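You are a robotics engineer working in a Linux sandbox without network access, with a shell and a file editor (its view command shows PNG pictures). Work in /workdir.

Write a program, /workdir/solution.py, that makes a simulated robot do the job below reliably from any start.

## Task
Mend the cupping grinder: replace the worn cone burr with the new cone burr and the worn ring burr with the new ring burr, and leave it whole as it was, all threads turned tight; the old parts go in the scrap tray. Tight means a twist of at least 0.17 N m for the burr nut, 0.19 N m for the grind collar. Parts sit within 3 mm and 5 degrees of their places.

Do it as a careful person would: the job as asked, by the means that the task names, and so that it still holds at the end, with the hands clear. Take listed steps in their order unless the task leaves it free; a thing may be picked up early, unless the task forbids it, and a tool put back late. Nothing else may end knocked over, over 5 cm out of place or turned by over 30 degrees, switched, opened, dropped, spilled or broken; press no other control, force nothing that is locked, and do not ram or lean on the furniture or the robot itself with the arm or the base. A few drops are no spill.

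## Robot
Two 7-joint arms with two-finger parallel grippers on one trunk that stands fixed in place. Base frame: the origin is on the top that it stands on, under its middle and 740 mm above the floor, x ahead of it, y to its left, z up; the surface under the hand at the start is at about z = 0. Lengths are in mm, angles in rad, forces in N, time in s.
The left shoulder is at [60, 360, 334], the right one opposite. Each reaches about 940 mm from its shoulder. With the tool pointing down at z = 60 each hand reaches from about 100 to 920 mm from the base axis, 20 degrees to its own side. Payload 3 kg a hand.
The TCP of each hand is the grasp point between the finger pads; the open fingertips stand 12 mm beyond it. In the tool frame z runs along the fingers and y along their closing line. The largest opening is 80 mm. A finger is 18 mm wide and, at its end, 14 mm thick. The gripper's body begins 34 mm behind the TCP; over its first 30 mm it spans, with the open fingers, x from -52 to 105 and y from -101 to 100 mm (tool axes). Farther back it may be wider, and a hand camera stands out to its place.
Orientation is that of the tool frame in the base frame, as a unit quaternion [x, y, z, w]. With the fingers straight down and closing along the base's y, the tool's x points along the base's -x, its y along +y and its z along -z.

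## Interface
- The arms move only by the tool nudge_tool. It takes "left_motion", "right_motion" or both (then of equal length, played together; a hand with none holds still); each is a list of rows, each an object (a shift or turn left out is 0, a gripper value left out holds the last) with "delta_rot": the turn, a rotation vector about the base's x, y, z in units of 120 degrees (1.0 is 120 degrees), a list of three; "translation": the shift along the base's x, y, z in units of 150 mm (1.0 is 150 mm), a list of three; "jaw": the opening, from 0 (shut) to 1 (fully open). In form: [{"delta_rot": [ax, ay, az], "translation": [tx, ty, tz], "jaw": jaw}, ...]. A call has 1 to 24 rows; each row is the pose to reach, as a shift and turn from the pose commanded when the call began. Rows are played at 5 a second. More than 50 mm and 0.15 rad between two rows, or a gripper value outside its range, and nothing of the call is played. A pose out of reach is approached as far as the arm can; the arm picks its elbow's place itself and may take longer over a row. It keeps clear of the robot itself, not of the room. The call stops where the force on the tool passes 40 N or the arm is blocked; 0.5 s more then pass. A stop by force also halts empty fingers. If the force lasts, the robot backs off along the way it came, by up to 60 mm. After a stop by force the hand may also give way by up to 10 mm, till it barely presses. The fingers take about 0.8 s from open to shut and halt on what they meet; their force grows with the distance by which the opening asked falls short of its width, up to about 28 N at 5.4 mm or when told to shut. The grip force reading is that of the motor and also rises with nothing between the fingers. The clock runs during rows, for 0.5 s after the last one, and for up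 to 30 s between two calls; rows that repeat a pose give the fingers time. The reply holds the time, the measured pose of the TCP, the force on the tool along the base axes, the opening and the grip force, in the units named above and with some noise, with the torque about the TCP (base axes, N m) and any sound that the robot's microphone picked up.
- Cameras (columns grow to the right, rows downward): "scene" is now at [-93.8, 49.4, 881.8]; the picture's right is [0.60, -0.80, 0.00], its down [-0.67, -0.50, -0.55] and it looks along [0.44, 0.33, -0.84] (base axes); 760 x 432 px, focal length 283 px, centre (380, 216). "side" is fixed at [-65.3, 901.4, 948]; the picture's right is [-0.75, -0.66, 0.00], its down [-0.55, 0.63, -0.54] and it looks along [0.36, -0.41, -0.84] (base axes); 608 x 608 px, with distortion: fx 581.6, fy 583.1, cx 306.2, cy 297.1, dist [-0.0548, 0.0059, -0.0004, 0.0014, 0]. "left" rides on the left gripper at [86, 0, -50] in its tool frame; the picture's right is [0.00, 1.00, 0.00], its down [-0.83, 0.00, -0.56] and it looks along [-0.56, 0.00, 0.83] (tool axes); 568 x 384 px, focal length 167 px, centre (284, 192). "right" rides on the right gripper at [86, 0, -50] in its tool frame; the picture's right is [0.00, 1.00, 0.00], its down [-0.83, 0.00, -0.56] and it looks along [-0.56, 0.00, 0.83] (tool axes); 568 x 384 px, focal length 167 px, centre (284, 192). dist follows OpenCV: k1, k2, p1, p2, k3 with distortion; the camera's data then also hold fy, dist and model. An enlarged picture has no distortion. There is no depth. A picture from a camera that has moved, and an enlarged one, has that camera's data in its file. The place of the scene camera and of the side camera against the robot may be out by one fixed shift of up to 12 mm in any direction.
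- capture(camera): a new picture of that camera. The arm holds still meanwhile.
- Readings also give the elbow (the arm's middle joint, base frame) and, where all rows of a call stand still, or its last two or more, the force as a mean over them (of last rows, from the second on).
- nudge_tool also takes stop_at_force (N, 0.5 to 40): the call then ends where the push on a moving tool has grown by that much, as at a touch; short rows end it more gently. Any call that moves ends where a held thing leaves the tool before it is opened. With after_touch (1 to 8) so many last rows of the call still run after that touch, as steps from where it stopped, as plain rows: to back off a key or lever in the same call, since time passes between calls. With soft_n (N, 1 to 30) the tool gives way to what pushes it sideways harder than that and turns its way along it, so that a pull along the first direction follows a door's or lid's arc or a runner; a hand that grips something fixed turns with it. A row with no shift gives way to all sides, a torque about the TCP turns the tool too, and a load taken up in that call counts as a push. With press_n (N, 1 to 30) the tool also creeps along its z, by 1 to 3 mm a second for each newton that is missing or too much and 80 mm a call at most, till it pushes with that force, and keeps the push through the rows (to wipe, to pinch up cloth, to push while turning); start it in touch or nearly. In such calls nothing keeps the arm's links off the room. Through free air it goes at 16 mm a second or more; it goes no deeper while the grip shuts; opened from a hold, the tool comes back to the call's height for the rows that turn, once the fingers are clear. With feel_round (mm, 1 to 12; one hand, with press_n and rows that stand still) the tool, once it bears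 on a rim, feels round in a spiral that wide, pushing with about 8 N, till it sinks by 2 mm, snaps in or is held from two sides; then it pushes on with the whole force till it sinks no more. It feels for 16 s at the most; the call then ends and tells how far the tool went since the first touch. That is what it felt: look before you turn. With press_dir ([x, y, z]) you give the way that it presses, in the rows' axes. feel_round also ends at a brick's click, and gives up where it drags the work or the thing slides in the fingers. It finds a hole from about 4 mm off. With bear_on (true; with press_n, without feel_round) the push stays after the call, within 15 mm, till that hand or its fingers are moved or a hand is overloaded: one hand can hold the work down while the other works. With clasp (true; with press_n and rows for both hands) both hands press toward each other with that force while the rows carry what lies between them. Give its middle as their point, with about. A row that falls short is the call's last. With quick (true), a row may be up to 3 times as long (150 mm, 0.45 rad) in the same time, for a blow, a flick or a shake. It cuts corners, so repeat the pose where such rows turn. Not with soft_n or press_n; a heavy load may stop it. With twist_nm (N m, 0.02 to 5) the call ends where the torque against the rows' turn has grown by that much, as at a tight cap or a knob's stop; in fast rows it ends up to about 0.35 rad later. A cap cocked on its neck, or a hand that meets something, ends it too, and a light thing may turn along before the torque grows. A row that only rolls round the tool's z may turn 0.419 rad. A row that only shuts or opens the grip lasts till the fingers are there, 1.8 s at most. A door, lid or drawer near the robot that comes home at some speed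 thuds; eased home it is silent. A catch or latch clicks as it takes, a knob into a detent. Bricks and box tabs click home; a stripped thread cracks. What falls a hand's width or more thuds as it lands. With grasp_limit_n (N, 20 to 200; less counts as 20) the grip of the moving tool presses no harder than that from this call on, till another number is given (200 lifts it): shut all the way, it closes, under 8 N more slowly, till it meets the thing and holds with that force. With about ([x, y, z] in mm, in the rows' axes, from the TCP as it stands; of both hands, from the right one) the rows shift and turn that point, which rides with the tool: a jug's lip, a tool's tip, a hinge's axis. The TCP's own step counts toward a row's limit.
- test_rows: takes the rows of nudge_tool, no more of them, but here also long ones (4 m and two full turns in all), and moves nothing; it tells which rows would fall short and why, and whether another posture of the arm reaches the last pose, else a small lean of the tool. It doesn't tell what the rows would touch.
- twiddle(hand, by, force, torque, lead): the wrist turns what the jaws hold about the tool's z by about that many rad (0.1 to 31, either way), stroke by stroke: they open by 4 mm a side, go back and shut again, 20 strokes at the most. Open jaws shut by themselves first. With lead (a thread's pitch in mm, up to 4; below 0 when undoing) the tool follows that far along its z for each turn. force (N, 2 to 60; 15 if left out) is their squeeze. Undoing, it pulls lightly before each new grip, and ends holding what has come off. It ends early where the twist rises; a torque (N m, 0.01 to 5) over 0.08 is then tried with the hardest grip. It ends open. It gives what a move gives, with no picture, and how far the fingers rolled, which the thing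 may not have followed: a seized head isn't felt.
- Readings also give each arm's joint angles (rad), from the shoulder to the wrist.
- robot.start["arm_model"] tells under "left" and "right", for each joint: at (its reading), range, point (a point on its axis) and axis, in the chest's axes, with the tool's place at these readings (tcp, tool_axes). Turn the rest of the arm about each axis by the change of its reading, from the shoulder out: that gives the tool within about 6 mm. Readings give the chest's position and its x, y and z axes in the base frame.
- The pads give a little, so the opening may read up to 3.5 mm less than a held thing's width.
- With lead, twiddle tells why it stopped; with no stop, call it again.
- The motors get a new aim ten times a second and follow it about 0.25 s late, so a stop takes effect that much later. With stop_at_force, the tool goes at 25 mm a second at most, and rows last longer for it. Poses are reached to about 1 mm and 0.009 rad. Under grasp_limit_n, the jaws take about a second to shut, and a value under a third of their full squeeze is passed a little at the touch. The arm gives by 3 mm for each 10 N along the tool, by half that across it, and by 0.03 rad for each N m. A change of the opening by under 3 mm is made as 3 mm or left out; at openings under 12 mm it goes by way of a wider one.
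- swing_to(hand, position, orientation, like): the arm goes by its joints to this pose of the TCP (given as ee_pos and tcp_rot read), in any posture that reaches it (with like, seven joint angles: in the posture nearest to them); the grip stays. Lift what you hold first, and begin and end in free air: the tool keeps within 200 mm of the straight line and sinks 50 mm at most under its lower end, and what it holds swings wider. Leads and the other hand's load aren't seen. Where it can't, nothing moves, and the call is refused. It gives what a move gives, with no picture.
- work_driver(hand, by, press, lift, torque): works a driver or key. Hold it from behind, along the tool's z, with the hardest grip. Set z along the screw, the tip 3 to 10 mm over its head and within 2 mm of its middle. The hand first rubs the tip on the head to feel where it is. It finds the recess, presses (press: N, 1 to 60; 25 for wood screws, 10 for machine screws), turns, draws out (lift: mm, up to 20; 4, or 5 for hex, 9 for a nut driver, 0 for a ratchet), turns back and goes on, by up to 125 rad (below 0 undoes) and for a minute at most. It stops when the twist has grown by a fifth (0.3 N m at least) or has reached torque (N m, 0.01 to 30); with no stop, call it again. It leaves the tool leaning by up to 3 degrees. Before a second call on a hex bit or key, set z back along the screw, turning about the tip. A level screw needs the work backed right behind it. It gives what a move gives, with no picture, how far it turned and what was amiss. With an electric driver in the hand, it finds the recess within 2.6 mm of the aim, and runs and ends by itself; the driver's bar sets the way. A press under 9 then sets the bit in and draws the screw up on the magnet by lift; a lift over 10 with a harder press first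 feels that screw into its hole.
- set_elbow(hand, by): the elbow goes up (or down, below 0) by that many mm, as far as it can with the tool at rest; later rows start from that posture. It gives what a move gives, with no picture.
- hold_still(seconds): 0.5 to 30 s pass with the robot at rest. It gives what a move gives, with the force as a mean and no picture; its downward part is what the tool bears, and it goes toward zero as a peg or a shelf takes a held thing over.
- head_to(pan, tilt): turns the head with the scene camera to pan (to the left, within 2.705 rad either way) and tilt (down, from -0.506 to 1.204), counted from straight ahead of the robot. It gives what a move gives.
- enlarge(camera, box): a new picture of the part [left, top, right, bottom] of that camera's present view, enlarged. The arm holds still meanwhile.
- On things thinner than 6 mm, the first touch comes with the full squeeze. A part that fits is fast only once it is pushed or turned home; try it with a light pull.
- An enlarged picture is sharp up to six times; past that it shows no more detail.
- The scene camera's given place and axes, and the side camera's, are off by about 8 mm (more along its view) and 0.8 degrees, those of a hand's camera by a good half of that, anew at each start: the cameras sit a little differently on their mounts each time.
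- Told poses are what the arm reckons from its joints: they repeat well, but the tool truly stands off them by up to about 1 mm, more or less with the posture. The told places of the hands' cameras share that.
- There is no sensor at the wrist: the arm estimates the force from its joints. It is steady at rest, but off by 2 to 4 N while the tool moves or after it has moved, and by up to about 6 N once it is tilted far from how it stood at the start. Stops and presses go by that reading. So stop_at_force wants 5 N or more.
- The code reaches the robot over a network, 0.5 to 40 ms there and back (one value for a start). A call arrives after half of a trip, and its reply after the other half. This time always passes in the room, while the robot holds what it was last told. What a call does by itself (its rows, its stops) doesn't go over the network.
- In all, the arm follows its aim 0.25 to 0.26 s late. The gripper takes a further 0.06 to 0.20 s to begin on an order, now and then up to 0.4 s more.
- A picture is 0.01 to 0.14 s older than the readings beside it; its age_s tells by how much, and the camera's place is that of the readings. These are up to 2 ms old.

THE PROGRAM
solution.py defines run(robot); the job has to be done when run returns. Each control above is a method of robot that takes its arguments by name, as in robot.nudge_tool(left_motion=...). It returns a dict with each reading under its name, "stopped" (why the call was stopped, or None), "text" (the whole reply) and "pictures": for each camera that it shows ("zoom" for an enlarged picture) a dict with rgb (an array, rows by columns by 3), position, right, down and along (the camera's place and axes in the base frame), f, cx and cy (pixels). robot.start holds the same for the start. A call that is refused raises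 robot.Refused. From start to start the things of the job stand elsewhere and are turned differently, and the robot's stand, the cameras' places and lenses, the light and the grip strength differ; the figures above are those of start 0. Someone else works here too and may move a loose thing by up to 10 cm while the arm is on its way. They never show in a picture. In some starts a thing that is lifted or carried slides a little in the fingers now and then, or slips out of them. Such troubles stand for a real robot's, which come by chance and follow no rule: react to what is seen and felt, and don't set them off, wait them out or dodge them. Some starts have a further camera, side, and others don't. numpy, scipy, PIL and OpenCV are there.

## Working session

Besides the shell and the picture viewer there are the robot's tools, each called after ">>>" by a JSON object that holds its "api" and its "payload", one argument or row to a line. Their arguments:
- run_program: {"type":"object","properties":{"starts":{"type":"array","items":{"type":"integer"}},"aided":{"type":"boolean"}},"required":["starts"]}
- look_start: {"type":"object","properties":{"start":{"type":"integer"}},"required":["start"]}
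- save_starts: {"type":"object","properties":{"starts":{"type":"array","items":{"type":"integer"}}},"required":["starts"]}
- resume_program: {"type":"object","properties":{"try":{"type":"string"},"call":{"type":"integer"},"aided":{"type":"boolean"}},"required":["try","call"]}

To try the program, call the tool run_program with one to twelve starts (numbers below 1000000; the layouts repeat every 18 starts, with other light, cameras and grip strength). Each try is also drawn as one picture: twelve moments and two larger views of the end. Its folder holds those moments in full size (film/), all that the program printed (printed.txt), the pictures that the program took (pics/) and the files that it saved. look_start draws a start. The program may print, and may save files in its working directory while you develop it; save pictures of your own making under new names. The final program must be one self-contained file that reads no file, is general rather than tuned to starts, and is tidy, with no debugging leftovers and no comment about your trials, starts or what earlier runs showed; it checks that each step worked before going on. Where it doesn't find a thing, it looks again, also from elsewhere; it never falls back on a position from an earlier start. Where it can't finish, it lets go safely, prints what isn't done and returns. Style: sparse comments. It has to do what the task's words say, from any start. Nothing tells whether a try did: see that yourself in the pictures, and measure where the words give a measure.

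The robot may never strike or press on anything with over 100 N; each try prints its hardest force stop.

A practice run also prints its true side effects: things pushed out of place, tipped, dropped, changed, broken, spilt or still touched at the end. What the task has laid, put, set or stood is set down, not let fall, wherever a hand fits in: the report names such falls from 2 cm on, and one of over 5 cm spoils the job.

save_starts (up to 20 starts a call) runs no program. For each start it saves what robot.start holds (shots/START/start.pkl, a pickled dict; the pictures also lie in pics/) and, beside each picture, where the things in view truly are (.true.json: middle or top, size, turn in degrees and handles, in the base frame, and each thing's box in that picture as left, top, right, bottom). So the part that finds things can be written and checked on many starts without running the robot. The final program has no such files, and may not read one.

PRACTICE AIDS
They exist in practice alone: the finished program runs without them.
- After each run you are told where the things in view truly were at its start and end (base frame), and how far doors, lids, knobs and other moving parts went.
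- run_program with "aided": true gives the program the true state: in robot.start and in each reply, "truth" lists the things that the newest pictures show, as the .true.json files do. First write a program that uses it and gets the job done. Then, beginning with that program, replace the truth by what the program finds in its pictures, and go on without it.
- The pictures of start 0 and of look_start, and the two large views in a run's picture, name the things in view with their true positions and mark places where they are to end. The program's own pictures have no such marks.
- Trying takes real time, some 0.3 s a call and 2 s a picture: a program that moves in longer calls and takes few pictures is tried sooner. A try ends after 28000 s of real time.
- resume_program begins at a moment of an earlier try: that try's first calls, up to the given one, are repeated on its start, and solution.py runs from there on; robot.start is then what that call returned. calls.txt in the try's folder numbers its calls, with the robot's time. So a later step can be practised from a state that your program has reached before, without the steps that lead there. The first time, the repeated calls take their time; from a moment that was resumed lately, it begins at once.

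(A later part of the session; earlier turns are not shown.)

```bash
cd /workdir && cat src/a_head.py src/b_parts.py src/c_vision.py
```

```text
"""Replace both burrs of the cupping grinder.

The grinder is taken apart from the top, the worn burrs go to the scrap tray and the
parts are fitted in the order of the leaflet. All parts are round, so each is found
by matching its outline in the pictures. Lengths are in mm, angles in rad.
"""
import copy
from contextlib import suppress
from dataclasses import dataclass, field
from itertools import islice, product
from operator import itemgetter

import cv2
import numpy as np
from scipy.ndimage import gaussian_filter1d
from scipy.optimize import least_squares
from scipy.sparse.csgraph import dijkstra
from scipy.spatial import KDTree
from scipy.spatial.transform import Rotation

TURN = 2 * np.pi
UP = np.array([0.0, 0.0, 1.0])


class Trouble(Exception):
    """A step did not work."""


class OutOfReach(Trouble):
    """The arm cannot get there."""


# ---------------------------------------------------------------- geometry

def norm(v):
    return np.linalg.norm(v, axis=-1)


def unit(v):
    return v / np.maximum(norm(v), 1e-12)[..., None]


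def dot(a, b):
    return (a * b).sum(-1)


def wrap(angle, period=TURN):
    return (angle + period / 2) % period - period / 2


def spin(axis, angle):
    return Rotation.from_rotvec(np.asarray(angle, float)[..., None] * axis).as_matrix()


def turn_of(rot):
    return Rotation.from_matrix(rot).as_rotvec()


def swivel(u, v):
    """The smallest rotation that takes direction u to v."""
    return Rotation.align_vectors(v, u)[0].as_matrix()


def angle_between(u, v):
    return np.arccos(np.clip(dot(u, v), -1, 1))


def angle_about(w, u, v):
    return np.arctan2(dot(np.cross(u, v), w), dot(u, v) - dot(u, w) * dot(v, w))


def heading(angle):
    angle = np.asarray(angle, float)
    return np.stack([np.cos(angle), np.sin(angle), 0 * angle], -1)


def at_height(point, z):
    return np.array([point[0], point[1], z], float)


def grid(centre, radius, step):
    ticks = np.arange(-(radius // step), radius // step + 1) * step
    return centre + np.stack(np.meshgrid(ticks, ticks, [0.0], indexing="ij"), -1)[:, :, 0]


def tool_down(yaw, lean=0.0):
    """Tool frame with the fingers down, leaning about their closing line."""
    return spin(UP, yaw) @ np.diag([-1.0, 1.0, -1.0]) @ spin(np.array([0.0, 1.0, 0.0]), lean)


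def yaw_of(rot):
    return np.arctan2(-rot[0, 1], rot[1, 1])


# ---------------------------------------------------------------- parts

# Least and most brightness, and red over blue, against the camera's usual colour.
TINTS = {"steel": (0.33, 9, 0, 1.45), "rust": (0, 1.1, 1.25, 2.6), "brass": (0.25, 9, 1.7, 9),
         "black": (0, 0.42, 0, 1.45), "dark": (0, 0.65, 0, 2.2), "amber": (0.22, 1.2, 1.05, 2.2)}


@dataclass(eq=False)
class Part:
    name: str
    colour: str
    profile: list       # section through the part as (radius, height), anticlockwise
    rims: list          # circles that show as edges, the plainest first
    rests: tuple        # tilts at which it lies still
    seat: float         # height of its foot on the finished grinder
    entry: float        # height of its foot where it meets what it fits onto
    grip: float         # height of the TCP over its foot
    width: float        # between the fingers
    wall: float = 0.0   # radius of the wall to pinch, if too wide for the jaws
    pitch: float = 0.0
    turns: float = 0.0  # from the thread's start to its seat, at the least
    lugs: bool = False

    def __post_init__(self):
        self.section = np.array(self.profile, float)
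        self.radius, self.height = self.section.max(0)
        self.face, self.sole = self.rims[0][1], self.section[1, 0]
        self.size = np.hypot(self.radius, self.height / 2)
        self.worn = self.colour == "rust"
        self.body = np.zeros((int(self.height * 10) + 12, int(self.radius * 10) + 12), np.uint8)
        cv2.fillPoly(self.body, [np.round(self.section * 10 + [0, 5]).astype(np.int32)], 1)
        self.body = cv2.erode(self.body, np.ones((5, 5), np.uint8))

    def contains(self, points):
        row = np.clip(points[..., 2] * 10 + 5.5, 0, self.body.shape[0] - 1).astype(int)
        col = np.clip(norm(points[..., :2]) * 10 + 0.5, 0, self.body.shape[1] - 1).astype(int)
        return self.body[row, col] > 0

    def extent(self, tilt):
        """How far it reaches from its foot along a line at that angle to its axis."""
        return (self.section @ [abs(np.sin(tilt)), np.cos(tilt)]).max()

    def middle(self, pose):
        return pose.foot + pose.axis * self.height / 2

    def under(self, pose):
        """The point of the floor that it rests on, under its middle."""
        return at_height(self.middle(pose), pose.foot[2] - self.extent(np.pi - pose.tilt))

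    def set_on(self, pose, place):
        return pose.shifted(place - self.under(pose))

    def resting(self, place, tilts):
        """The poses in which it may lie at place."""
        return [self.set_on(Pose(np.zeros(3), UP * np.cos(tilt) + way * np.sin(tilt), np.cross(UP, way)), place)
                for tilt in tilts for way in heading(np.arange(32 if np.sin(tilt) > 0.01 else 1) * TURN / 32)]

    def hold(self, pose):
        """The point of its axis that the pads take it at, its width there and the wall's radius if that is pinched."""
        height = min(self.grip, self.height - 3)
        if pose.tilt > 2.4:
            return pose.foot + (self.height - height) * pose.axis, 2 * self.sole, 0.0
        return pose.foot + height * pose.axis, self.width, self.wall


def cone_burr(name, colour):
    return Part(name, colour, [(4.3, 0), (14.4, 0), (14.4, 1.5), (9, 10.7), (9, 22), (4.3, 22)],
                [(9, 22), (4.3, 22), (14.4, 1.5), (9, 10.7), (4.3, 0)], (0, 1.83, np.pi),
                seat=129, entry=162, grip=24.5, width=18)


def ring_burr(name, colour):
    return Part(name, colour, [(16, 0), (22, 0), (22, 22), (16.9, 22), (13, 12)],
                [(22, 22), (16.9, 22), (22, 0.3), (16, 0)], (0, np.pi / 2, np.pi),
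                seat=129, entry=165, grip=24.5, width=43.6, lugs=True)


NEW_CONE, WORN_CONE = cone_burr("new cone burr", "steel"), cone_burr("worn cone burr", "rust")
NEW_RING, WORN_RING = ring_burr("new ring burr", "steel"), ring_burr("worn ring burr", "rust")
NUT = Part("burr nut", "brass", [(4.3, 0), (11.1, 0), (11.1, 13.4), (10.6, 14), (4.3, 14)],
           [(10.6, 14), (4.3, 14), (11.1, 0.3), (4.3, 0)], (0, np.pi / 2),
           seat=151, entry=162, grip=13.5, width=22, pitch=1.25, turns=5.9)
COLLAR = Part("grind collar", "black", [(25, 0), (28.9, 0), (28.9, 41), (21.8, 41), (20.4, 39.3), (20.4, 28), (25, 28)],
              [(28.65, 41), (21.8, 41), (20.4, 39.3), (28.9, 0), (25, 0)], (0, np.pi / 2, np.pi),
              seat=123, entry=165, grip=33, width=58, pitch=2.0, turns=2.9)
HOPPER = Part("bean hopper", "amber",
              [(16.5, 0), (19.5, 0), (19.5, 28), (45, 57.5), (45, 84.3), (42, 84.3), (42, 57.5), (16.5, 28.5)],
              [(45, 84.3), (42, 84.3), (45, 57.5), (16.5, 28.5), (19.5, 0)], (0, 1.15, np.pi),
              seat=154, entry=165, grip=77, width=3, wall=43.5)
LID = Part("hopper lid", "dark", [(0, 0), (40.5, 0), (40.5, 7), (46, 7), (46, 10), (11.1, 12.4), (11.1, 26.3), (9.8, 28), (0, 28)],
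           [(45.9, 10), (11.1, 12.4), (11.1, 26.3), (45.8, 7)], (0,),
           seat=231, entry=238, grip=25.5, width=22)

TAKE_OFF = (LID, HOPPER, COLLAR, WORN_RING, NUT, WORN_CONE)
PUT_ON = (NEW_CONE, NUT, NEW_RING, COLLAR, HOPPER, LID)
TRAY_SIZE, TRAY_FLOOR, TRAY_RIM = np.array([124.0, 94.0]), 4.0, 22.0
LEAFLET_WIDTH, LEAFLET_HEIGHT, LEAFLET_LEAN = 420.0, 297.0, 0.47


@dataclass
class Pose:
    """Where a part is: the middle of its foot, its axis and, for a ring burr, its lugs' line."""
    foot: np.ndarray
    axis: np.ndarray = field(default_factory=UP.copy)
    lug: np.ndarray = field(default_factory=lambda: heading(0.0))

    def moved(self, rot, shift):
        return Pose(rot @ self.foot + shift, rot @ self.axis, rot @ self.lug)

    def shifted(self, shift):
        return Pose(self.foot + shift, self.axis, self.lug)

    @property
    def frame(self):
        side = np.cross(self.axis, self.lug)
        side = unit(side if norm(side) > 0.1 else np.cross(self.axis, UP))
        return np.column_stack([np.cross(side, self.axis), side, self.axis])

    @property
    def tilt(self):
        return angle_between(self.axis, UP)

    @property
    def on_grinder(self):
        return self.foot[2] > 100
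# ---------------------------------------------------------------- vision

class View:
    """A picture with its camera; hand is (position, frame, opening) if fingers show in it."""

    def __init__(self, picture, mount=None, hand=None, ground=None):
        self.image = cv2.GaussianBlur(picture["rgb"].astype(np.float32), (0, 0), 1.0)
        self.f, self.centre = picture["f"], np.array([picture["cx"], picture["cy"]]) - 0.5
        self.size = np.array(self.image.shape[1::-1])
        axes = np.column_stack([picture[key] for key in ("right", "down", "along")])
        self.told = np.array(picture["position"], float), Rotation.from_matrix(axes).as_matrix()
        self.hand = hand
        self.ground = np.median(self.image, (0, 1)) if ground is None else ground
        self.remount(np.zeros(6) if mount is None else mount)

    def remount(self, mount):
        position, axes = self.told
        self.eye = position + axes @ mount[:3]
        self.axes = axes @ Rotation.from_rotvec(mount[3:]).as_matrix()

    def moved(self, rot, shift):
        view = copy.copy(self)
        view.eye, view.axes = rot @ self.eye + shift, rot @ self.axes
        view.told = rot @ self.told[0] + shift, rot @ self.told[1]
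        return view

    def project(self, points):
        local = (points - self.eye) @ self.axes
        return local[..., :2] / np.maximum(local[..., 2:], 1.0) * self.f + self.centre

    def scale(self, point):
        return self.f / max((point - self.eye) @ self.axes[:, 2], 1.0)

    def shows(self, points, border=2):
        pixel = self.project(points)
        return ((pixel > border) & (pixel < self.size - 1 - border)).all(-1)

    def colours(self, pixel):
        grid = np.clip(pixel, -9, 9999).astype(np.float32).reshape(len(pixel), -1, 2)
        found = cv2.remap(self.image, grid, None, cv2.INTER_LINEAR, borderValue=(np.nan,) * 3)
        return found.reshape(pixel.shape[:-1] + (3,))

    def from_above(self, middle, half, step):
        """The picture laid onto the level plane through middle, and the point of each pixel."""
        points = grid(middle, half, step)
        return self.colours(self.project(points)), points

    def behind_fingers(self, points):
        if self.hand is None:
            return np.zeros(len(points), bool)
        position, rot, opening = self.hand
        start, eye = (points - position) @ rot, (self.eye - position) @ rot
        ray = start[:, None] + np.linspace(0, 0.6, 40)[:, None] * (eye - start)[:, None]
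        x, y, z = abs(ray[..., 0]), abs(ray[..., 1]) - opening / 2, ray[..., 2]
        pad = (x < 10) & (z < 13) & (z > -7) & (y > -0.6) & (y < 16)
        stem = (x < 12) & (z <= -7) & (y > 4) & (y < 27)
        return (pad | stem | ((x < 22) & (z < -33))).any(1)

    def edges(self, points, tangents, reach):
        """The edge next to each point, within reach pixels: its pixel, normal and whether it is clear."""
        pixel = self.project(points)
        along = unit(self.project(points + 0.05 * tangents) - pixel)
        normal = along[:, ::-1] * [1, -1]
        steps = np.arange(-np.ceil(reach) - 2, np.ceil(reach) + 2.1, 0.5)
        line = pixel[:, None] + steps[:, None] * normal[:, None]
        strip = sum(self.colours(line + k * along[:, None]) for k in (-2, 0, 2)) / 3
        slope = np.nan_to_num(norm(strip[:, 2:] - strip[:, :-2]))
        left, mid, right = slope[:, :-2], slope[:, 1:-1], slope[:, 2:]
        offset = steps[2:-2] + 0.25 * (right - left) / np.maximum(2 * mid - left - right, 1e-6)
        floor = np.clip(2.5 * np.percentile(slope, 25), 1.2, 3.0)
        merit = ((mid >= left) & (mid > right) & (mid > floor)) * np.sqrt(mid) * np.exp(-(steps[2:-2] / reach) ** 2)
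        best = np.arange(len(points)), merit.argmax(1)
        clear = merit[best] > 0
        return pixel + (offset[best] * clear)[:, None] * normal, normal, clear


def visible(view, part, pose, points, tangents):
    """Those of the part's own points that the camera sees, in the base frame."""
    frame = pose.frame
    eye = (view.eye - pose.foot) @ frame
    steps = np.geomspace(0.8, 2 * part.radius + part.height, 70)
    free = ~part.contains(points[:, None] + steps[:, None] * unit(eye - points)[:, None]).any(1)
    points, tangents = points[free] @ frame.T + pose.foot, tangents[free] @ frame.T
    keep = ~view.behind_fingers(points)
    return points[keep], tangents[keep]


def outline(view, part, pose):
    """Points and tangents along the part's rims and flanks."""
    points, tangents = [], []
    for radius, height in part.rims:
        round_ = np.linspace(0, TURN, int(28 + 2 * radius), endpoint=False)
        points.append(radius * heading(round_) + height * UP)
        tangents.append(heading(round_ + np.pi / 2))
    eye = (view.eye - pose.foot) @ pose.frame
    for (r0, z0), (r1, z1) in zip(part.profile, part.profile[1:]):
        cosine = (r0 + (r1 - r0) * (eye[2] - z0) / max(z1 - z0, 1e-6)) / max(norm(eye[:2]), 1e-6)
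        if z1 - z0 > 5 and abs(cosine) < 0.95:
            share = np.linspace(0.1, 0.9, int(4 + (z1 - z0) / 2))[:, None]
            for out in heading(np.arctan2(eye[1], eye[0]) + np.array([1, -1]) * np.arccos(cosine)):
                low, high = r0 * out + z0 * UP, r1 * out + z1 * UP
                points.append(low + share * (high - low))
                tangents.append(np.tile(unit(high - low), (len(share), 1)))
    return visible(view, part, pose, np.concatenate(points), np.concatenate(tangents))


def support(view, points, tangents):
    """The share of the points that lie on an edge."""
    if len(points) < 8:
        return 0.0
    slack = max(1.0, 0.3 * view.scale(points[0]))
    pixel, _, clear = view.edges(points, tangents, slack)
    return float(np.mean(clear * np.exp(-(norm(pixel - view.project(points)) / slack) ** 2)))


def fit(view, part, pose, doubt, frame=np.eye(3)):
    """Draw the outline onto the edges, within the doubt in shift and turn along frame. Gives pose and support."""
    doubt, gone = np.maximum(doubt, 1e-4), np.zeros(6)
    for reach in (1.6, 1.0, 0.6, 0.4):
        points, tangents = outline(view, part, pose)
        if len(points) < 20:
            return pose, 0.0
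        middle = pose.foot + part.face * pose.axis
        reach = max(reach * view.scale(middle), 1.5)
        target, normal, clear = view.edges(points, tangents, reach)
        pixel = view.project(points)
        miss = dot(target - pixel, normal)
        moves = [*frame.T, *(np.cross(axis, points - middle) for axis in frame.T)]
        slope = np.column_stack([dot(view.project(points + 1e-3 * move) - pixel, normal) * 1e3 for move in moves])
        step = np.zeros(6)
        for spread in (1.0, 0.5, 0.25):
            weight = clear / (1 + ((miss - slope @ step) / (spread * reach)) ** 2) / 10
            step = np.linalg.solve(slope.T * weight @ slope + np.diag(doubt ** -2), slope.T * weight @ miss - gone / doubt ** 2)
        gone += step
        rot = Rotation.from_rotvec(frame @ step[3:]).as_matrix()
        pose = pose.moved(rot, middle + frame @ step[:3] - rot @ middle)
    return pose, support(view, *outline(view, part, pose))


def edge_field(view, middle, half, step):
    """The edges in the level plane through middle, as complex numbers of twice their direction."""
    picture = np.sqrt(view.from_above(middle, half, step)[0] + 8)
    slope = cv2.Sobel(picture, cv2.CV_32F, 0, 1) + 1j * cv2.Sobel(picture, cv2.CV_32F, 1, 0)
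    edge = np.nan_to_num((slope ** 2).sum(-1))
    edge /= abs(edge) + 12 * np.median(abs(edge[edge != 0]) if edge.any() else 1) ** 0.5 * 0.2
    return [cv2.GaussianBlur(np.float32(side), (0, 0), 0.8) for side in (edge.real, edge.imag)]


def likely(view, part, poses, half):
    """Each pose with the level shift within half that lays its outline best on edges, and how well."""
    middle = np.mean([pose.foot + part.face * pose.axis for pose in poses], 0)
    step = float(np.clip(1 / view.scale(middle), 0.6, 1.5))
    shapes = []
    for pose in poses:
        points, tangents = outline(view, part, pose)
        rays = np.stack([points, points + 0.1 * tangents]) - view.eye
        flat = view.eye + rays * (middle[2] - view.eye[2]) / rays[..., 2:]
        near = norm(flat[0] - points) < 3 * part.radius + part.height
        shapes.append((np.round((flat[0, near] - middle)[:, :2] / step).astype(int),
                       -(unit(flat[1] - flat[0])[near] @ [1, 1j, 0]) ** 2))
    shift = int(half / step)
    border = max(abs(cells).max(initial=0) for cells, _ in shapes)
    real, imag = edge_field(view, middle, (shift + border + 0.5) * step, step)
    found = []
    for pose, (cells, normals) in zip(poses, shapes):
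        merit = np.zeros((2 * shift + 1,) * 2, np.float32)
        for (x, y), normal in zip(cells + border, normals.tolist()):
            window = np.s_[x:x + len(merit), y:y + len(merit)]
            merit += real[window] * normal.real + imag[window] * normal.imag
        best = np.array(np.unravel_index(merit.argmax(), merit.shape))
        found.append((pose.shifted(at_height((best - shift) * step, 0)), merit.max() / (len(cells) + 20)))
    return found


def has_tint(view, part, pose):
    """Whether the part's colour shows where it would be."""
    round_ = heading(np.arange(24) * TURN / 24)
    points = np.concatenate([radius * round_ + height * UP for radius, height in (part.section + np.roll(part.section, 1, 0)) / 2])
    colours = view.colours(view.project(visible(view, part, pose, points, points)[0]))
    colours = (colours[~np.isnan(colours[:, 0])] + 6) / (view.ground + 6)
    dim, bright, cool, warm = TINTS[part.colour]
    return len(colours) > 8 and dim < np.median(colours.mean(1)) < bright and cool < np.median(colours[:, 0] / colours[:, 2]) < warm


def polish(view, part, pose, doubt, frame):
    """The best of the fits from pose and from a little beside it, and its support."""
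    shifts = np.concatenate([np.zeros((1, 3)), 2 * frame.T, -2 * frame.T])
    return max((fit(view, part, pose.shifted(shift), doubt, frame) for shift in shifts), key=itemgetter(1))


def match(view, part, poses, half, doubt, frame):
    """The pose that fits the picture best, starting from poses shifted by up to half, and its support."""
    starts = sorted(likely(view, part, poses, half), key=itemgetter(1), reverse=True)[:300]
    starts = islice((pose for pose, _ in starts if has_tint(view, part, pose)), 8)
    pose, merit = max((fit(view, part, pose, doubt, frame) for pose in starts), key=itemgetter(1), default=(None, 0))
    return polish(view, part, pose, doubt, frame) if merit > 0.2 else (None, 0)


def find_part(view, part, poses, half, need):
    """The part's pose, if it shows with the support needed within half of one of the poses."""
    pose, merit = match(view, part, poses, half, (3, 3, 2, 0.03, 0.03, 0.1), np.eye(3)) if poses else (None, 0)
    return pose if merit > need else None


def find_held(view, part, pose):
    """The pose of a part that may have slid or swung between the fingers, or None."""
    position, rot, _ = view.hand
    doubt = (2, 0.5, 2, 0.01, 0.06, 0)
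    poses = [pose.moved(turn, position - turn @ position + slide * rot[:, 2])
             for turn in spin(rot[:, 1], [0, 0.15, -0.15, 0.3, -0.3, 0.5, -0.5]) for slide in (0, 4, 8, -4)]
    moved, merit = match(view, part, poses, 5, doubt, rot)
    pose, merit = max(polish(view, part, pose, doubt, rot), (moved, merit - 0.08), key=itemgetter(1))
    return pose if merit > 0.35 else None


def redness(picture):
    red, green, blue = np.moveaxis(np.nan_to_num(picture) + 10, -1, 0)
    return red ** 2 / (green * blue) * np.minimum(blue / green, 1) ** 2


def find_lugs(view, pose):
    """The ring burr's pose with the line of its lugs; where none stands out, they are taken to hide at its sides."""
    frame, angles = pose.frame, np.arange(720) * TURN / 720
    out, along = heading(angles) @ frame.T, heading(angles + np.pi / 2) @ frame.T
    spots = np.array([pose.foot + radius * out + height * pose.axis
                      for radius, height in ((22.8, 10), (23.6, 10), (24.4, 10), (25, 9), (25, 7.5))])
    sides = [[np.sqrt(view.colours(view.project(spots + side * width * along)) + 8) for width in (3.0, 4.6)] for side in (1, -1)]
    steps = np.nan_to_num([norm(inner - outer) for inner, outer in sides])
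    merit = np.sqrt(np.minimum(*steps)).mean(0) * (out @ unit(view.eye - pose.foot) > -0.1) * ~view.behind_fingers(spots[1])
    merit = gaussian_filter1d(merit.reshape(2, -1).max(0), 2, mode="wrap")
    best = merit.argmax()
    others = merit[abs(wrap(angles[:360] - angles[best], np.pi)) > 0.2]
    aside = unit(np.cross(pose.axis, view.eye - pose.foot))
    return Pose(pose.foot, pose.axis, out[best] if merit[best] > 1.3 * others.max() else aside)


def find_tray(view, near, half):
    """The pose of the red tray, with its long side as lug, or None."""
    step = 1.5
    picture, points = view.from_above(at_height(near, TRAY_RIM), half, step)
    red = redness(picture)
    mask = cv2.morphologyEx(np.uint8(red > 2.2 * np.percentile(red, 25)), cv2.MORPH_CLOSE, np.ones((5, 5)))
    for contour in cv2.findContours(mask, cv2.RETR_EXTERNAL, cv2.CHAIN_APPROX_NONE)[0]:
        middle, sides, angle = cv2.minAreaRect(np.float32(points[contour[:, 0, 1], contour[:, 0, 0], :2]))
        excess = np.sort(sides)[::-1] - TRAY_SIZE
        if excess.min() > -6 and excess.max() < 24 and cv2.contourArea(contour) * step ** 2 > 0.7 * TRAY_SIZE.prod():
            tray = Pose(at_height(middle, 0), UP, heading(np.radians(angle + 90 * (sides[1] > sides[0]))))
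            # The outer walls that face the camera widen the patch on that side.
            away = (tray.foot - view.eye) @ tray.frame[:, :2]
            return tray.shifted(tray.frame[:, :2] @ (np.clip(away / TRAY_SIZE, -1, 1) * excess / 2))
    return None


def find_leaflet(view, axis):
    """The middle of the leaflet's foot edge and the way it leans back, or None."""
    share = np.linspace(0.03, 0.97, 24)
    rim = np.concatenate([np.column_stack(pair) for side in (0, 1)
                          for pair in ((share, 0 * share + side), (0 * share + side, share))])
    inward = (rim == 0) * 1.0 - (rim == 1)
    rim = (rim - [0.5, 0]) * [LEAFLET_WIDTH, LEAFLET_HEIGHT]
    best = np.array([axis[0] + 125, axis[1], 0.0])
    for span, gap in (((90, 180, 0.42), 16), ((18, 30, 0.08), 7), ((6, 8, 0.025), 3)):
        ticks = np.linspace(-1, 1, 15)
        tried = best + span * np.stack(np.meshgrid(ticks, ticks, ticks), -1).reshape(-1, 3)
        sheet = np.stack([heading(tried[:, 2] + np.pi / 2),
                          heading(tried[:, 2]) * np.sin(LEAFLET_LEAN) + UP * np.cos(LEAFLET_LEAN)], 1)
        inside, outside = (view.colours(view.project((rim + way * inward) @ sheet + (tried * [1, 1, 0])[:, None])).sum(-1)
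                           for way in (gap, -gap))
        merit = np.clip(np.nan_to_num(np.log((inside + 30) / (outside + 30))), -0.1, 0.25).mean(1)
        best = tried[merit.argmax()]
    return (at_height(best, 0), heading(best[2])) if merit.max() > 0.08 else None


def is_rough(view, cells, radius):
    """For each point of the table, whether the view shows an edge or a pattern within radius."""
    around = cells[:, None] + np.linspace(0.3, 1, 24)[:, None] * radius * heading(np.arange(24) * 2.4)
    level = np.log(view.colours(view.project(around)) + 10)
    return ~(np.ptp(level, axis=1).max(-1) < 0.16)


def solve_mount(sightings, height):
    """How the hand camera truly sits, from (view, place) of one point at a known height. Gives mount, point and misses."""
    def misses(x):
        return np.array([(axes @ (x[:3] + Rotation.from_rotvec(x[3:6]).apply(local)) + eye) - at_height(x[6:], height)
                         for (eye, axes), local in seen])

    seen = [(view.told, (place - view.eye) @ view.axes) for view, place in sightings]
    doubt = np.array([4, 4, 6, 0.007, 0.007, 0.007])
    x = least_squares(lambda x: np.append(x[:6] / doubt, misses(x) / 0.4), [0] * 6 + [*sightings[0][1][:2]], x_scale="jac").x
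    return x[:6], at_height(x[6:], height), misses(x)
```

```bash
cd /workdir && cat src/d_kin.py src/e_arm.py src/f_room.py
```

```text
# ---------------------------------------------------------------- arm model

def two_turns(w1, w2, u, v, sign):
    """Angles a, b with spin(w1, a) spin(w2, b) u = v for square axes; NaN where there are none."""
    a, b = dot(v, w1), dot(u, w2)
    rest = dot(u, u) - a * a - b * b
    mid = np.outer(a, w1) + np.outer(b, w2) + np.outer(sign * np.sqrt(np.where(rest < 0, np.nan, rest)), np.cross(w1, w2))
    return angle_about(w1, mid, v), angle_about(w2, u, mid)


# Balls (x, y, z, radius) that cover the hand and its drive, in the tool frame.
HAND = np.array([(0, y, z, 24) for y in (-80, -48, -16, 16, 48, 80) for z in (-55, -90)]
                + [(-34, 0, -56, 21), (-34, 0, -85, 21), (93, 0, -66, 23), (55, 0, -90, 15), (0, 68, -130, 25), (0, -68, -130, 25),
                   (0, 0, -135, 45), (0, 0, -190, 45), (0, 0, -245, 46)], float)
NEAR, LINKS = 7, 15     # counts of balls up to the elbow and up to the wrist


class Chain:
    def __init__(self, model, chest):
        self.rest = np.array(model["at"], float)
        self.low, self.high = np.array(model["range"], float).T
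        self.points = np.array(model["point"], float) + chest
        self.axes = unit(np.array(model["axis"], float))
        self.tcp = np.array(model["tcp"], float) + chest
        self.tool = Rotation.from_matrix(np.transpose(model["tool_axes"])).as_matrix()
        self.shoulder = self.points[0]

    def forward(self, q):
        """Joint points, joint axes, TCP and tool frame for an array of postures."""
        q = np.atleast_2d(q)
        rot, shift = np.tile(np.eye(3), (len(q), 1, 1)), np.zeros((len(q), 3))
        points, axes = [], []
        for point, axis, angle in zip(self.points, self.axes, (q - self.rest).T):
            points.append(rot @ point + shift)
            axes.append(rot @ axis)
            rot = rot @ spin(axis, angle)
            shift = points[-1] - rot @ point
        return np.array(points), np.array(axes), rot @ self.tcp + shift, rot @ self.tool

    def inverse(self, position, rot, samples=120):
        """Postures that reach the pose, sampled along the last joint."""
        axes, points = self.axes, self.points
        whole = rot @ self.tool.T
        d7 = np.linspace(self.low[6], self.high[6], samples) - self.rest[6]
        upto6 = whole @ spin(axes[6], -d7)
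        reach = position + whole @ (points[6] - self.tcp) + upto6 @ (points[5] - points[6]) - points[0]
        lower, upper = points[5] - points[3], points[0] - points[3]
        cosine = (lower @ lower + upper @ upper - dot(reach, reach)) / (2 * norm(lower) * norm(upper))
        bend = angle_about(axes[3], lower, upper)
        d4 = bend - np.sign(bend) * np.arccos(np.clip(cosine, -1, 1))
        elbow = spin(axes[3], d4)
        found = []
        for wrist_side in (1, -1):
            d5, d6 = two_turns(axes[4], axes[5], -np.einsum("ni,nij->nj", reach, upto6), upper @ elbow - lower, wrist_side)
            good = np.isfinite(d5) & (abs(cosine) < 1)
            d5, d6 = np.nan_to_num([d5, d6])
            upto3 = upto6 @ (elbow @ spin(axes[4], d5) @ spin(axes[5], d6)).transpose(0, 2, 1)
            for shoulder_side in (1, -1):
                d1, d2 = np.nan_to_num(two_turns(axes[0], axes[1], axes[2], upto3 @ axes[2], shoulder_side))
                third = (spin(axes[0], d1) @ spin(axes[1], d2)).transpose(0, 2, 1) @ upto3
                d3 = angle_about(axes[2], axes[3], third @ axes[3])
                found.append(np.column_stack([d1, d2, d3, d4, d5, d6, d7])[good] + self.rest)
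        middle = (self.low + self.high) / 2
        q = wrap(np.concatenate(found) - middle) + middle
        return q[self.margin(q) > 0.025]

    def margin(self, q):
        return np.minimum(q - self.low, self.high - q).min(-1)

    def nearest(self, position, rot, like):
        q = self.inverse(position, rot, 240)
        return q[(norm(q - like) + 4 * np.maximum(0.15 - self.margin(q), 0)).argmin()] if len(q) else None

    def strain(self, q):
        """How awkward postures are: joints near their ends, the elbow out to the side."""
        points = self.forward(q)[0] - self.shoulder
        aside = abs(dot(points[3], unit(np.cross(points[4], UP))))
        return 6 * np.maximum(0.4 - self.margin(q), 0) + (aside / 250) ** 2 + np.maximum(150 - points[3][:, 2], 0) / 100

    def balls(self, q, extra=np.zeros((0, 4))):
        """Centres (postures x balls x 3) and radii of balls that cover the arm."""
        points, axes, tcp, rot = self.forward(q)
        shoulder, elbow, wrist = points[0], points[3], points[4]
        fore = axes[4] * dot(elbow - wrist, axes[4])[:, None]
        links = ([(shoulder + side * 72 * axes[1], 58) for side in (1, -1)]
                 + [(shoulder + share * (points[2] - shoulder), 60) for share in (0.3, 0.55, 0.8)]
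                 + [(elbow + side * 55 * axes[3], 60) for side in (1, -1)]
                 + [(wrist + share * fore, 58) for share in (0.85, 0.65, 0.5)]
                 + [(wrist + share * fore + 78 * axes[5], 50) for share in (0.4, 0.2, 0.0)]
                 + [(wrist, 52), ((wrist + points[6]) / 2 - 45 * rot[..., 2], 48)])
        tool = np.concatenate([HAND, extra])
        centres = np.concatenate([np.stack([c for c, _ in links], 1), tcp[:, None] + tool[:, :3] @ rot.transpose(0, 2, 1)], 1)
        return centres, np.concatenate([[r for _, r in links], tool[:, 3]])


def solid(middle, half=(0, 0, 0), rot=np.eye(3), disc=0.0, ball=0.0):
    """An obstacle: a box, widened by a disc in its own plane and then by a ball."""
    return np.concatenate([middle, half, np.ravel(rot), [disc, ball]])


def column(place, radius, top, bottom=0.0):
    return solid(at_height(place, (top + bottom) / 2), (0, 0, (top - bottom) / 2), disc=radius)


def distances(points, solids):
    """From each point to the nearest solid."""
    least = np.full(points.shape[:-1], np.inf)
    for each in solids:
        out = np.maximum(abs((points - each[:3]) @ each[6:15].reshape(3, 3)) - each[3:6], 0)
        flat = np.maximum(np.hypot(out[..., 0], out[..., 1]) - each[15], 0)
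        least = np.minimum(least, np.hypot(flat, out[..., 2]) - each[16])
    return least


# ---------------------------------------------------------------- arms

HOVER = 50.0


class Arm:
    def __init__(self, room, name):
        self.room, self.name = room, name
        self.chain = Chain(room.readings["arm_model"][name], np.array(room.readings["chest position"]))
        self.base = at_height(self.chain.shoulder, 0)
        self.stand = [column(self.base, 75, 270), column(self.base, 88, 70), solid(self.base + [-77, 0, 8], (77, 97, 8)),
                      solid(self.base + [-70, 0, 70], (75, 72, 70), ball=10)]
        fold = 0.3 if name == "right" else 0.0
        self.parked = np.array([2.0 * np.sign(self.base[1] * self.chain.axes[0, 2]), -0.25 - fold, 0, 1.95 + fold, 0, 1.44, -0.8])
        self.lens = View(room.readings["pictures"][name]).moved(self.rot.T, -self.rot.T @ self.position)
        self.target = self.position, self.rot       # the pose last commanded
        self.mount = self.axis = None               # how its camera sits, and where it has the grinder's axis
        self.part = self.held = self.width = None   # what the hand holds, its pose in the tool frame and the opening
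        self.failed = []                            # poses that were of no use

    def read(self, key):
        return np.array(self.room.readings[f"{self.name}_{key}"], float)

    position = property(lambda self: self.read("ee_pos"))
    rot = property(lambda self: Rotation.from_quat(self.read("tcp_rot")).as_matrix())
    joints = property(lambda self: self.read("joint angles"))
    opening = property(lambda self: float(self.read("opening")))
    twist = property(lambda self: self.read("torque")[2])
    camera = property(lambda self: self.lens.moved(self.rot, self.position))
    carried = property(lambda self: self.held.moved(self.rot, self.position))

    def look(self, point, radius):
        picture = self.room.enlarge(self.name, self.camera, point, radius)
        return View(picture, self.mount, (self.position, self.rot, self.opening), self.lens.ground)

    def grips(self, width):
        return -2.2 - width / 30 < self.opening - width < 7

    def act(self, control, goal, **arguments):
        """Run a control that takes the tool to goal; tells whether it was stopped."""
        reply = self.room.call(control, **arguments)
        stopped = reply["stopped"] or ""
        astray = stopped or "out of reach" in reply["text"] or "press_n" in arguments
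        self.target = (self.position, self.rot) if astray else goal
        if "left the tool" in stopped:
            self.width = np.inf
            raise Trouble(f"something slipped from the {self.name} hand")
        return bool(stopped)

    # ---- short moves

    def play(self, steps, opening=None, **options):
        """Play (shift, turn) steps; tells whether the call was stopped."""
        rows = [{"translation": list(shift / 150), "delta_rot": list(turn * 3 / TURN)} for shift, turn in steps]
        if opening is not None:
            rows = [{**row, "jaw": min(opening / 80, 1.0)} for row in rows]
        (position, rot), (shift, turn) = self.target, steps[-1]
        goal = position + shift, Rotation.from_rotvec(turn).as_matrix() @ rot
        return self.act("nudge_tool", goal, **{f"{self.name}_motion": rows}, **options)

    def move(self, shift, turn=np.zeros(3), step=30, settle=0, **options):
        count = int(np.clip(np.ceil(max(norm(shift) / step, norm(turn) / 0.12)), 1, 24 - settle))
        shares = np.minimum(np.arange(1, count + settle + 1) / count, 1)
        return self.play([(share * shift, share * turn) for share in shares], **options)

    def stay(self, **options):
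        self.move(np.zeros(3), settle=1, **options)

    def roll(self, angle, pitch=0.0, step=0.41, about=None):
        """Turn about the upright through about, rising as a thread of that pitch does."""
        lever = np.zeros(3) if about is None else self.target[0] - about
        angles = np.linspace(0, angle, int(np.clip(np.ceil(abs(angle) / step), 1, 24)) + 1)[1:]
        return self.play([(spin(UP, a) @ lever - lever + UP * pitch * a / TURN, a * UP) for a in angles])

    def roll_left(self, way):
        """How far the wrist can still roll; way is 1 for anticlockwise, -1 for clockwise."""
        q = self.joints
        rising = way * self.chain.forward(q)[1][6, 0, 2] > 0
        return (self.chain.high[6] - q[6] if rising else q[6] - self.chain.low[6]) - 0.3

    def reach(self, position, rot):
        """Go straight to the pose, and once more if the move ends beside it."""
        for _ in range(2):
            if self.move(position - self.target[0], turn_of(rot @ self.target[1].T)):
                raise Trouble(f"the {self.name} hand met something")
            miss = norm(position - self.position) + 50 * norm(turn_of(rot @ self.rot.T))
            if miss < 2:
                return
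            self.target = self.position, self.rot
        if miss > 4:
            raise OutOfReach(f"the {self.name} hand fell short")
        self.target = position, rot

    def feel(self, position, step=2.0):
        """Go to position or till something is touched; tells whether it was."""
        return self.move(position - self.target[0], step=step, stop_at_force=7)

    def let_go(self):
        self.stay(opening=max(self.opening + 9, 21))
        self.part = None
        self.move(-HOVER * self.rot[:, 2], step=15)

    # ---- long moves

    def load(self, opening):
        """Balls that cover the fingers and what they hold, in the tool frame."""
        balls = [(0, side * (opening / 2 + out), z, radius)
                 for side in (1, -1) for out, z, radius in ((6, 0, 10), (14, -20, 14))]
        if self.part:
            balls.append((*self.part.middle(self.held), self.part.size))
        return np.array(balls, float)

    def links(self, q, margin=0.0):
        centres, radii = self.chain.balls(q)
        return [solid(centre, ball=radius + margin) for centre, radius in zip(centres[0], radii)]

    def clearance(self, q, solids, extra):
        """The gap round each ball of the arm, for each posture."""
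        centres, radii = self.chain.balls(q, extra)
        gap = distances(centres, solids)
        gap[:, NEAR:] = np.minimum(gap[:, NEAR:], distances(centres[:, NEAR:], self.stand))
        own = norm(centres[:, LINKS:, None] - centres[:, None, :NEAR]) - radii[:NEAR]
        gap[:, LINKS:] = np.minimum(gap[:, LINKS:], own.min(-1))
        return gap - radii

    def postures(self, options, solids, opening, rise, count):
        """For (position, frame, cost) options: so many of (cost, posture drawn back by rise, option), best first."""
        ranked, fingers = [], self.load(opening)[:4]
        options = [(position, rot, cost + sum(3 for place, frame in self.failed if norm(place - position) < 30
                                              and norm(turn_of(frame @ rot.T)) < 0.28)) for position, rot, cost in options]
        for option in sorted(options, key=lambda each: each[2]):
            position, rot, cost = option
            if len(ranked) >= count and cost + 0.5 > ranked[count - 1][0]:
                break
            q = self.chain.inverse(position, rot)
            cost = cost + self.chain.strain(q) + 0.15 * norm(q - self.joints)
            if not (cost < (ranked[count - 1][0] if len(ranked) >= count else np.inf)).any():
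                continue
            q, cost = q[np.argsort(cost)[:40]], np.sort(cost)[:40]
            gap = self.clearance(q, solids, fingers)
            cost = cost + (np.maximum(1 - gap / 25, 0) ** 3).sum(1) * 2 + np.where(gap.min(1) > 1, 0, np.inf)
            for index in np.argsort(cost)[:min(3, np.isfinite(cost).sum())]:
                above = self.chain.nearest(position - rise * rot[:, 2], rot, q[index])
                if (above is not None and norm(above - q[index]) < 0.8
                        and self.clearance(np.linspace(q[index], above, 4), solids, fingers).min() > 1):
                    ranked.append((cost[index] + self.chain.strain(above[None])[0] / 2, above, option))
                    ranked.sort(key=lambda entry: entry[0])
                    break
        return ranked[:count]

    def waypoints(self, ends):
        """Postures above the two ends of a move and between them."""
        _, _, places, rots = self.chain.forward(ends)
        nodes = [self.chain.nearest(at_height(place, z), rot, q) for q, place, rot in zip(ends, places, rots)
                 for z in (place[2] + 50, place[2] + 120, 330, 430) if z > place[2]]
        between = np.linspace(*ends, 4)
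        for q, place, rot in zip(between, *self.chain.forward(between)[2:]):
            out = unit(at_height(place - self.base, 0))
            nodes += [self.chain.nearest(self.base + far * out + z * UP, tool_down(yaw_of(rot)), q)
                      for far, z in ((340, 400), (450, 400), (400, 520))]
            nodes += [q - lift * np.eye(7)[1] for lift in (0.25, 0.5)]
        return [q for q in nodes if q is not None]

    def route(self, goal, solids, gap, scatter):
        """Postures that lead to goal and keep that gap, or None; scatter adds so many chance ones to choose from."""
        ends, extra = np.array([self.joints, goal]), self.load(self.opening)
        need = np.minimum(self.clearance(ends, solids, extra).min(0) - 2, gap)
        lowest = np.minimum(self.chain.balls(ends, extra)[0][..., 2].min(0) - 5, 110 + gap)

        def free(q):
            return ((self.clearance(q, solids, extra) > need) & (self.chain.balls(q, extra)[0][..., 2] > lowest)).all(1)

        chance = np.linspace(*ends, scatter) + self.room.rng.normal(0, 0.35, (scatter, 7))
        nodes = np.array([*ends, *(q for q in [*self.waypoints(ends), *chance] if self.chain.margin(q) > 0.025)])
        nodes = nodes[free(nodes)]
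        lengths = norm(nodes[:, None] - nodes) + 0.6 + np.maximum(self.chain.forward(nodes)[3][:, 2, 2] + 1, 0) * 20
        passed = set()
        while True:
            total, before = dijkstra(lengths, indices=0, return_predecessors=True)
            if np.isinf(total[1]):
                return None
            path = [1]
            while path[0]:
                path.insert(0, before[path[0]])
            for a, b in set(zip(path, path[1:])) - passed:
                q = np.linspace(nodes[a], nodes[b], int(abs(nodes[a] - nodes[b]).max() / 0.03) + 5)
                if not free(q).all():
                    lengths[a, b] = lengths[b, a] = 0
                    break
                passed.add((a, b))
            else:
                return nodes[path[1:]]

    def swing(self, goal, splits=2):
        """Go by the joints, in pieces that keep the tool near a straight line; what is refused goes by rows."""
        start = self.joints
        _, _, places, rots = self.chain.forward(np.linspace(start, goal, 21))
        if (norm(places - np.linspace(places[0], places[-1], 21)).max() < 130
                and places[:, 2].min() > places[[0, -1], 2].min() - 30):
            try:
                stopped = self.act("swing_to", (places[-1], rots[-1]), hand=self.name, position=list(places[-1]),
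                                   orientation=list(Rotation.from_matrix(rots[-1]).as_quat()), like=list(goal))
            except OutOfReach:
                splits -= 1
            else:
                if stopped:
                    raise Trouble(f"the {self.name} arm met something")
                return
        if splits >= 0:
            self.swing((start + goal) / 2, splits)
            self.swing(goal, splits)
        else:
            self.glide(places, rots)

    def glide(self, places, rots):
        """Take the tool through the poses, leaving out what can be."""
        rows = max(norm(np.diff(places, axis=0)).max() / 40, norm(turn_of(rots[1:] @ rots[:-1].transpose(0, 2, 1))).max() / 0.12)
        picked = sorted(range(len(places) - 1, 0, -int(np.clip(1 / rows, 1, 10))))
        if self.play([(places[k] - places[0], turn_of(rots[k] @ rots[0].T)) for k in picked]):
            raise Trouble(f"the {self.name} hand met something")
        if norm(self.position - places[-1]) > 15:
            raise OutOfReach(f"the {self.name} hand fell short")

    def follow(self, goal):
        for gap, scatter in ((20, 0), (10, 20), (4, 60)):
            path = self.route(goal, self.room.obstacles(self), gap, scatter)
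            if path is not None:
                for q in path:
                    self.swing(q)
                return
        raise OutOfReach(f"the {self.name} arm has no way there")

    def travel(self, options, rise=0.0, opening=None, at_grinder=False, apart=None):
        """Go to rise short of the best of the options, with the other arm out of the way, and give that option."""
        opening = self.opening if opening is None else opening
        for _, q, option in self.postures(options, self.room.obstacles(self, at_grinder, apart), opening, rise, 4):
            self.room.use(self)
            with suppress(OutOfReach):
                self.follow(q)
                return option
            self.failed.append(option[:2])
        raise OutOfReach(f"the {self.name} arm cannot get there")

    def hover(self, position, yaw):
        """Go to position with the tool about upright and about at that yaw."""
        self.travel([(position, tool_down(yaw + aside, lean), abs(aside) + 9 * abs(lean))
                     for aside in (0, 0.4, -0.4) for lean in (0, 0.35, -0.35)])

    def park(self):
        if abs(self.joints - self.parked).max() > 0.05:
            self.follow(self.parked)
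# ---------------------------------------------------------------- the room

TABLE = solid((0, 0, -50), (2000, 2000, 50))
SIDE_WALL = solid((0, -1060, 1000), (2000, 200, 1000))
MAST = [solid((15, 0, 50), (85, 60, 50)), solid((-50, 0, 435), (0, 0, 440), spin(heading(np.pi / 2), -0.115), disc=35),
        solid((-90, 0, 890), ball=120)]


class Room:
    """The robot with its latest readings, and what is known of the things round it."""

    def __init__(self, robot):
        self.robot, self.readings = robot, dict(robot.start)
        self.arms = [Arm(self, name) for name in ("left", "right")]
        self.active = None
        self.rng = np.random.default_rng(0)
        self.axis = self.leaflet = self.tray = self.slots = None
        self.poses = {}     # of the parts that stand somewhere
        self.clutter = None

    def call(self, control, **arguments):
        try:
            reply = getattr(self.robot, control)(**arguments)
        except self.robot.Refused as refusal:
            raise OutOfReach(f"{control} was refused: {refusal}") from refusal
        self.readings.update(reply)
        return reply

    def enlarge(self, name, camera, point, radius):
        half = np.clip(radius * camera.scale(point) / camera.size[1], 1 / 12, 0.5) * camera.size
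        middle = np.clip(camera.project(point) + 0.5, half, camera.size - half)
        box = np.clip([middle - half, middle + half], 0, camera.size)
        return self.call("enlarge", camera=name, box=box.ravel().tolist())["pictures"]["zoom"]

    def use(self, arm):
        if self.active not in (None, arm):
            self.active.park()
        self.active = arm

    def seat(self, part):
        return Pose(at_height(self.axis, part.seat), UP, heading(0.0) if self.slots is None else self.slots)

    def in_tray(self, place):
        return bool(self.tray) and (abs((place - self.tray.foot) @ self.tray.frame) < [*TRAY_SIZE / 2, 10]).all()

    def settled(self, part, pose):
        """The seen pose without the small errors in tilt and height that its support rules out."""
        if pose.tilt < 0.07:
            pose = Pose(pose.foot + part.face * (pose.axis - UP), UP, pose.lug)
        under = part.under(pose)
        floor = part.seat if pose.on_grinder else TRAY_FLOOR * self.in_tray(under)
        return part.set_on(pose, at_height(under, floor)) if abs(under[2] - floor) < 3.5 else pose

    def things(self, at_grinder=False, apart=None):
        """Solids for all that stands on the table, but for what the hand is to work at."""
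        if self.axis is None:
            return [solid((660, 0, 150), (450, 1000, 150))]
        solids = [solid(self.axis, (0, 0, 102), disc=37, ball=14), solid(self.axis, (72, 58, 10)),
                  solid(self.axis + [-65, 0, 65], (25, 16, 35))]
        if not at_grinder:
            solids.append(column(self.axis, 25, 163))
        for part, pose in self.poses.items():
            if part is not apart and not (at_grinder and pose.on_grinder):
                solids.append(solid(part.middle(pose), (0, 0, part.height / 2), pose.frame, part.radius))
        if self.tray:
            middle, frame = self.tray.foot, self.tray.frame
            for wall in np.array([(1, 0), (-1, 0), (0, 1), (0, -1)]):
                solids.append(solid(middle + frame @ [*(wall * (TRAY_SIZE / 2 - 2)), TRAY_RIM / 2],
                                    [*np.where(wall, 2, TRAY_SIZE / 2), TRAY_RIM / 2], frame))
        front, back = self.leaflet or (self.axis + [85, 0, 0], heading(0.0))
        frame = Pose(front, UP, back).frame @ spin(heading(np.pi / 2), LEAFLET_LEAN)
        solids.append(solid(front + frame @ [90, 0, LEAFLET_HEIGHT / 2],
                            (90, LEAFLET_WIDTH / (2 if self.leaflet else 1), LEAFLET_HEIGHT / 2), frame))
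        return solids + [solid((front[0] + 400, 0, 1000), (200, 2000, 1000))]

    def obstacles(self, arm, at_grinder=False, apart=None):
        """Solids for all that the arm may hit; the other arm counts as parked if it is the one at work."""
        other = next(each for each in self.arms if each is not arm)
        links = other.links(other.parked if other is self.active else other.joints, 24)
        return [TABLE, SIDE_WALL, *MAST, *other.stand, *links, *self.things(at_grinder, apart)]

    def furniture(self):
        return [*MAST, *self.arms[0].stand, *self.arms[1].stand, *self.things()]

    def cells(self, centre, radius, step):
        """Free points of the table round centre, nearest first."""
        cells = grid(at_height(centre, 0), radius, step).reshape(-1, 3)
        cells = cells[np.argsort(norm(cells - centre))]
        free = distances(cells + 12 * UP, self.furniture()) > 2
        return cells[free & (norm((cells - centre)[:, :2]) < radius) & (cells[:, 0] > -40) & (cells[:, 0] < self.axis[0] + 190)]

    def in_sight(self, camera, cells, solids):
        """Which cells the camera sees from not too far aside, with nothing in between."""
        good = camera.shows(cells, 15) & (angle_between(unit(camera.eye - cells), UP) < 0.8)
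        rays = cells[good, None] + np.linspace(0.08, 1, 20)[:, None] * (camera.eye - cells[good])[:, None]
        good[good] = distances(rays, solids).min(1, initial=np.inf) > 6
        return good

    def oversee(self, cells):
        """Take a hand to where its camera sees the first of the cells and many others."""
        options, solids = [], self.furniture()
        for yaw in np.arange(8) * TURN / 8 + self.rng.uniform(0, TURN):
            for ahead in (-70, 40, 160):
                position, rot = at_height(cells[0] - ahead * heading(yaw), 360), tool_down(yaw)
                seen = self.in_sight(self.active.lens.moved(rot, position), cells[:150], solids)
                if seen[0]:
                    options.append((position, rot, -4 * seen.mean()))
        for arm in sorted(self.arms, key=lambda each: each is not self.active):
            with suppress(OutOfReach):
                arm.travel(options)
                return

    def sweep(self, centre, radius):
        """Views that together show the table round centre, each with the points of it that it shows."""
        def seen_now():
            return self.in_sight(self.active.camera, cells, self.furniture() + self.active.links(self.active.joints)[:LINKS])

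        cells = self.cells(centre, radius, 30)
        while len(cells):
            seen = seen_now() if self.active.position[2] > 300 else np.zeros(len(cells), bool)
            if not seen[0] and seen.sum() < 12:
                self.oversee(cells)
                seen = seen_now()
                hidden = ~seen & (norm(cells - cells[0]) < 50)
                cells, seen = cells[~hidden], seen[~hidden]
            if seen.any():
                near = seen & (norm(cells - cells[seen][0]) < 230)
                spot = cells[near].mean(0)
                view = self.active.look(spot, 170)
                done = seen & view.shows(cells, 35)
                done[np.flatnonzero(seen)[norm(cells[seen] - spot).argmin()]] = True
                yield view, cells[done]
                cells = cells[~done]

    def note_clutter(self, view):
        """Keep the points of the table that the view, taken with the arms parked, does not show to be bare."""
        cells = self.cells(self.axis, 520, 10)
        solids = self.things() + [each for arm in self.arms for each in arm.stand + arm.links(arm.parked)]
        self.clutter = KDTree(cells[~self.in_sight(view, cells, solids) | is_rough(view, cells, 7)])

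    def free_spot(self, part, arms, shun):
        """A bare place for the part that the arms reach well."""
        spots = self.cells(self.axis, 400, 20)
        solids = self.furniture() + [column(place, 30, 30) for place in shun]
        if self.tray:
            solids.append(column(self.tray.foot, 45, 20))
        gap = np.min([distances(spots + z * UP, solids) for z in (8, 60)] + [self.clutter.query(spots)[0] + 15], 0) - part.radius
        cost = (np.maximum(95 - gap, 0) / 30) ** 2 + np.maximum(35 - gap, 0) + norm(spots - self.axis) / 150
        for arm in self.arms:
            away = norm(spots - arm.base)
            cost += (np.maximum(abs(away - 520) - 170 if arm in arms else 270 - away, 0) / 20) ** 2
        return spots[np.argmin(cost + np.maximum(140 - spots[:, 0], 0))]
```

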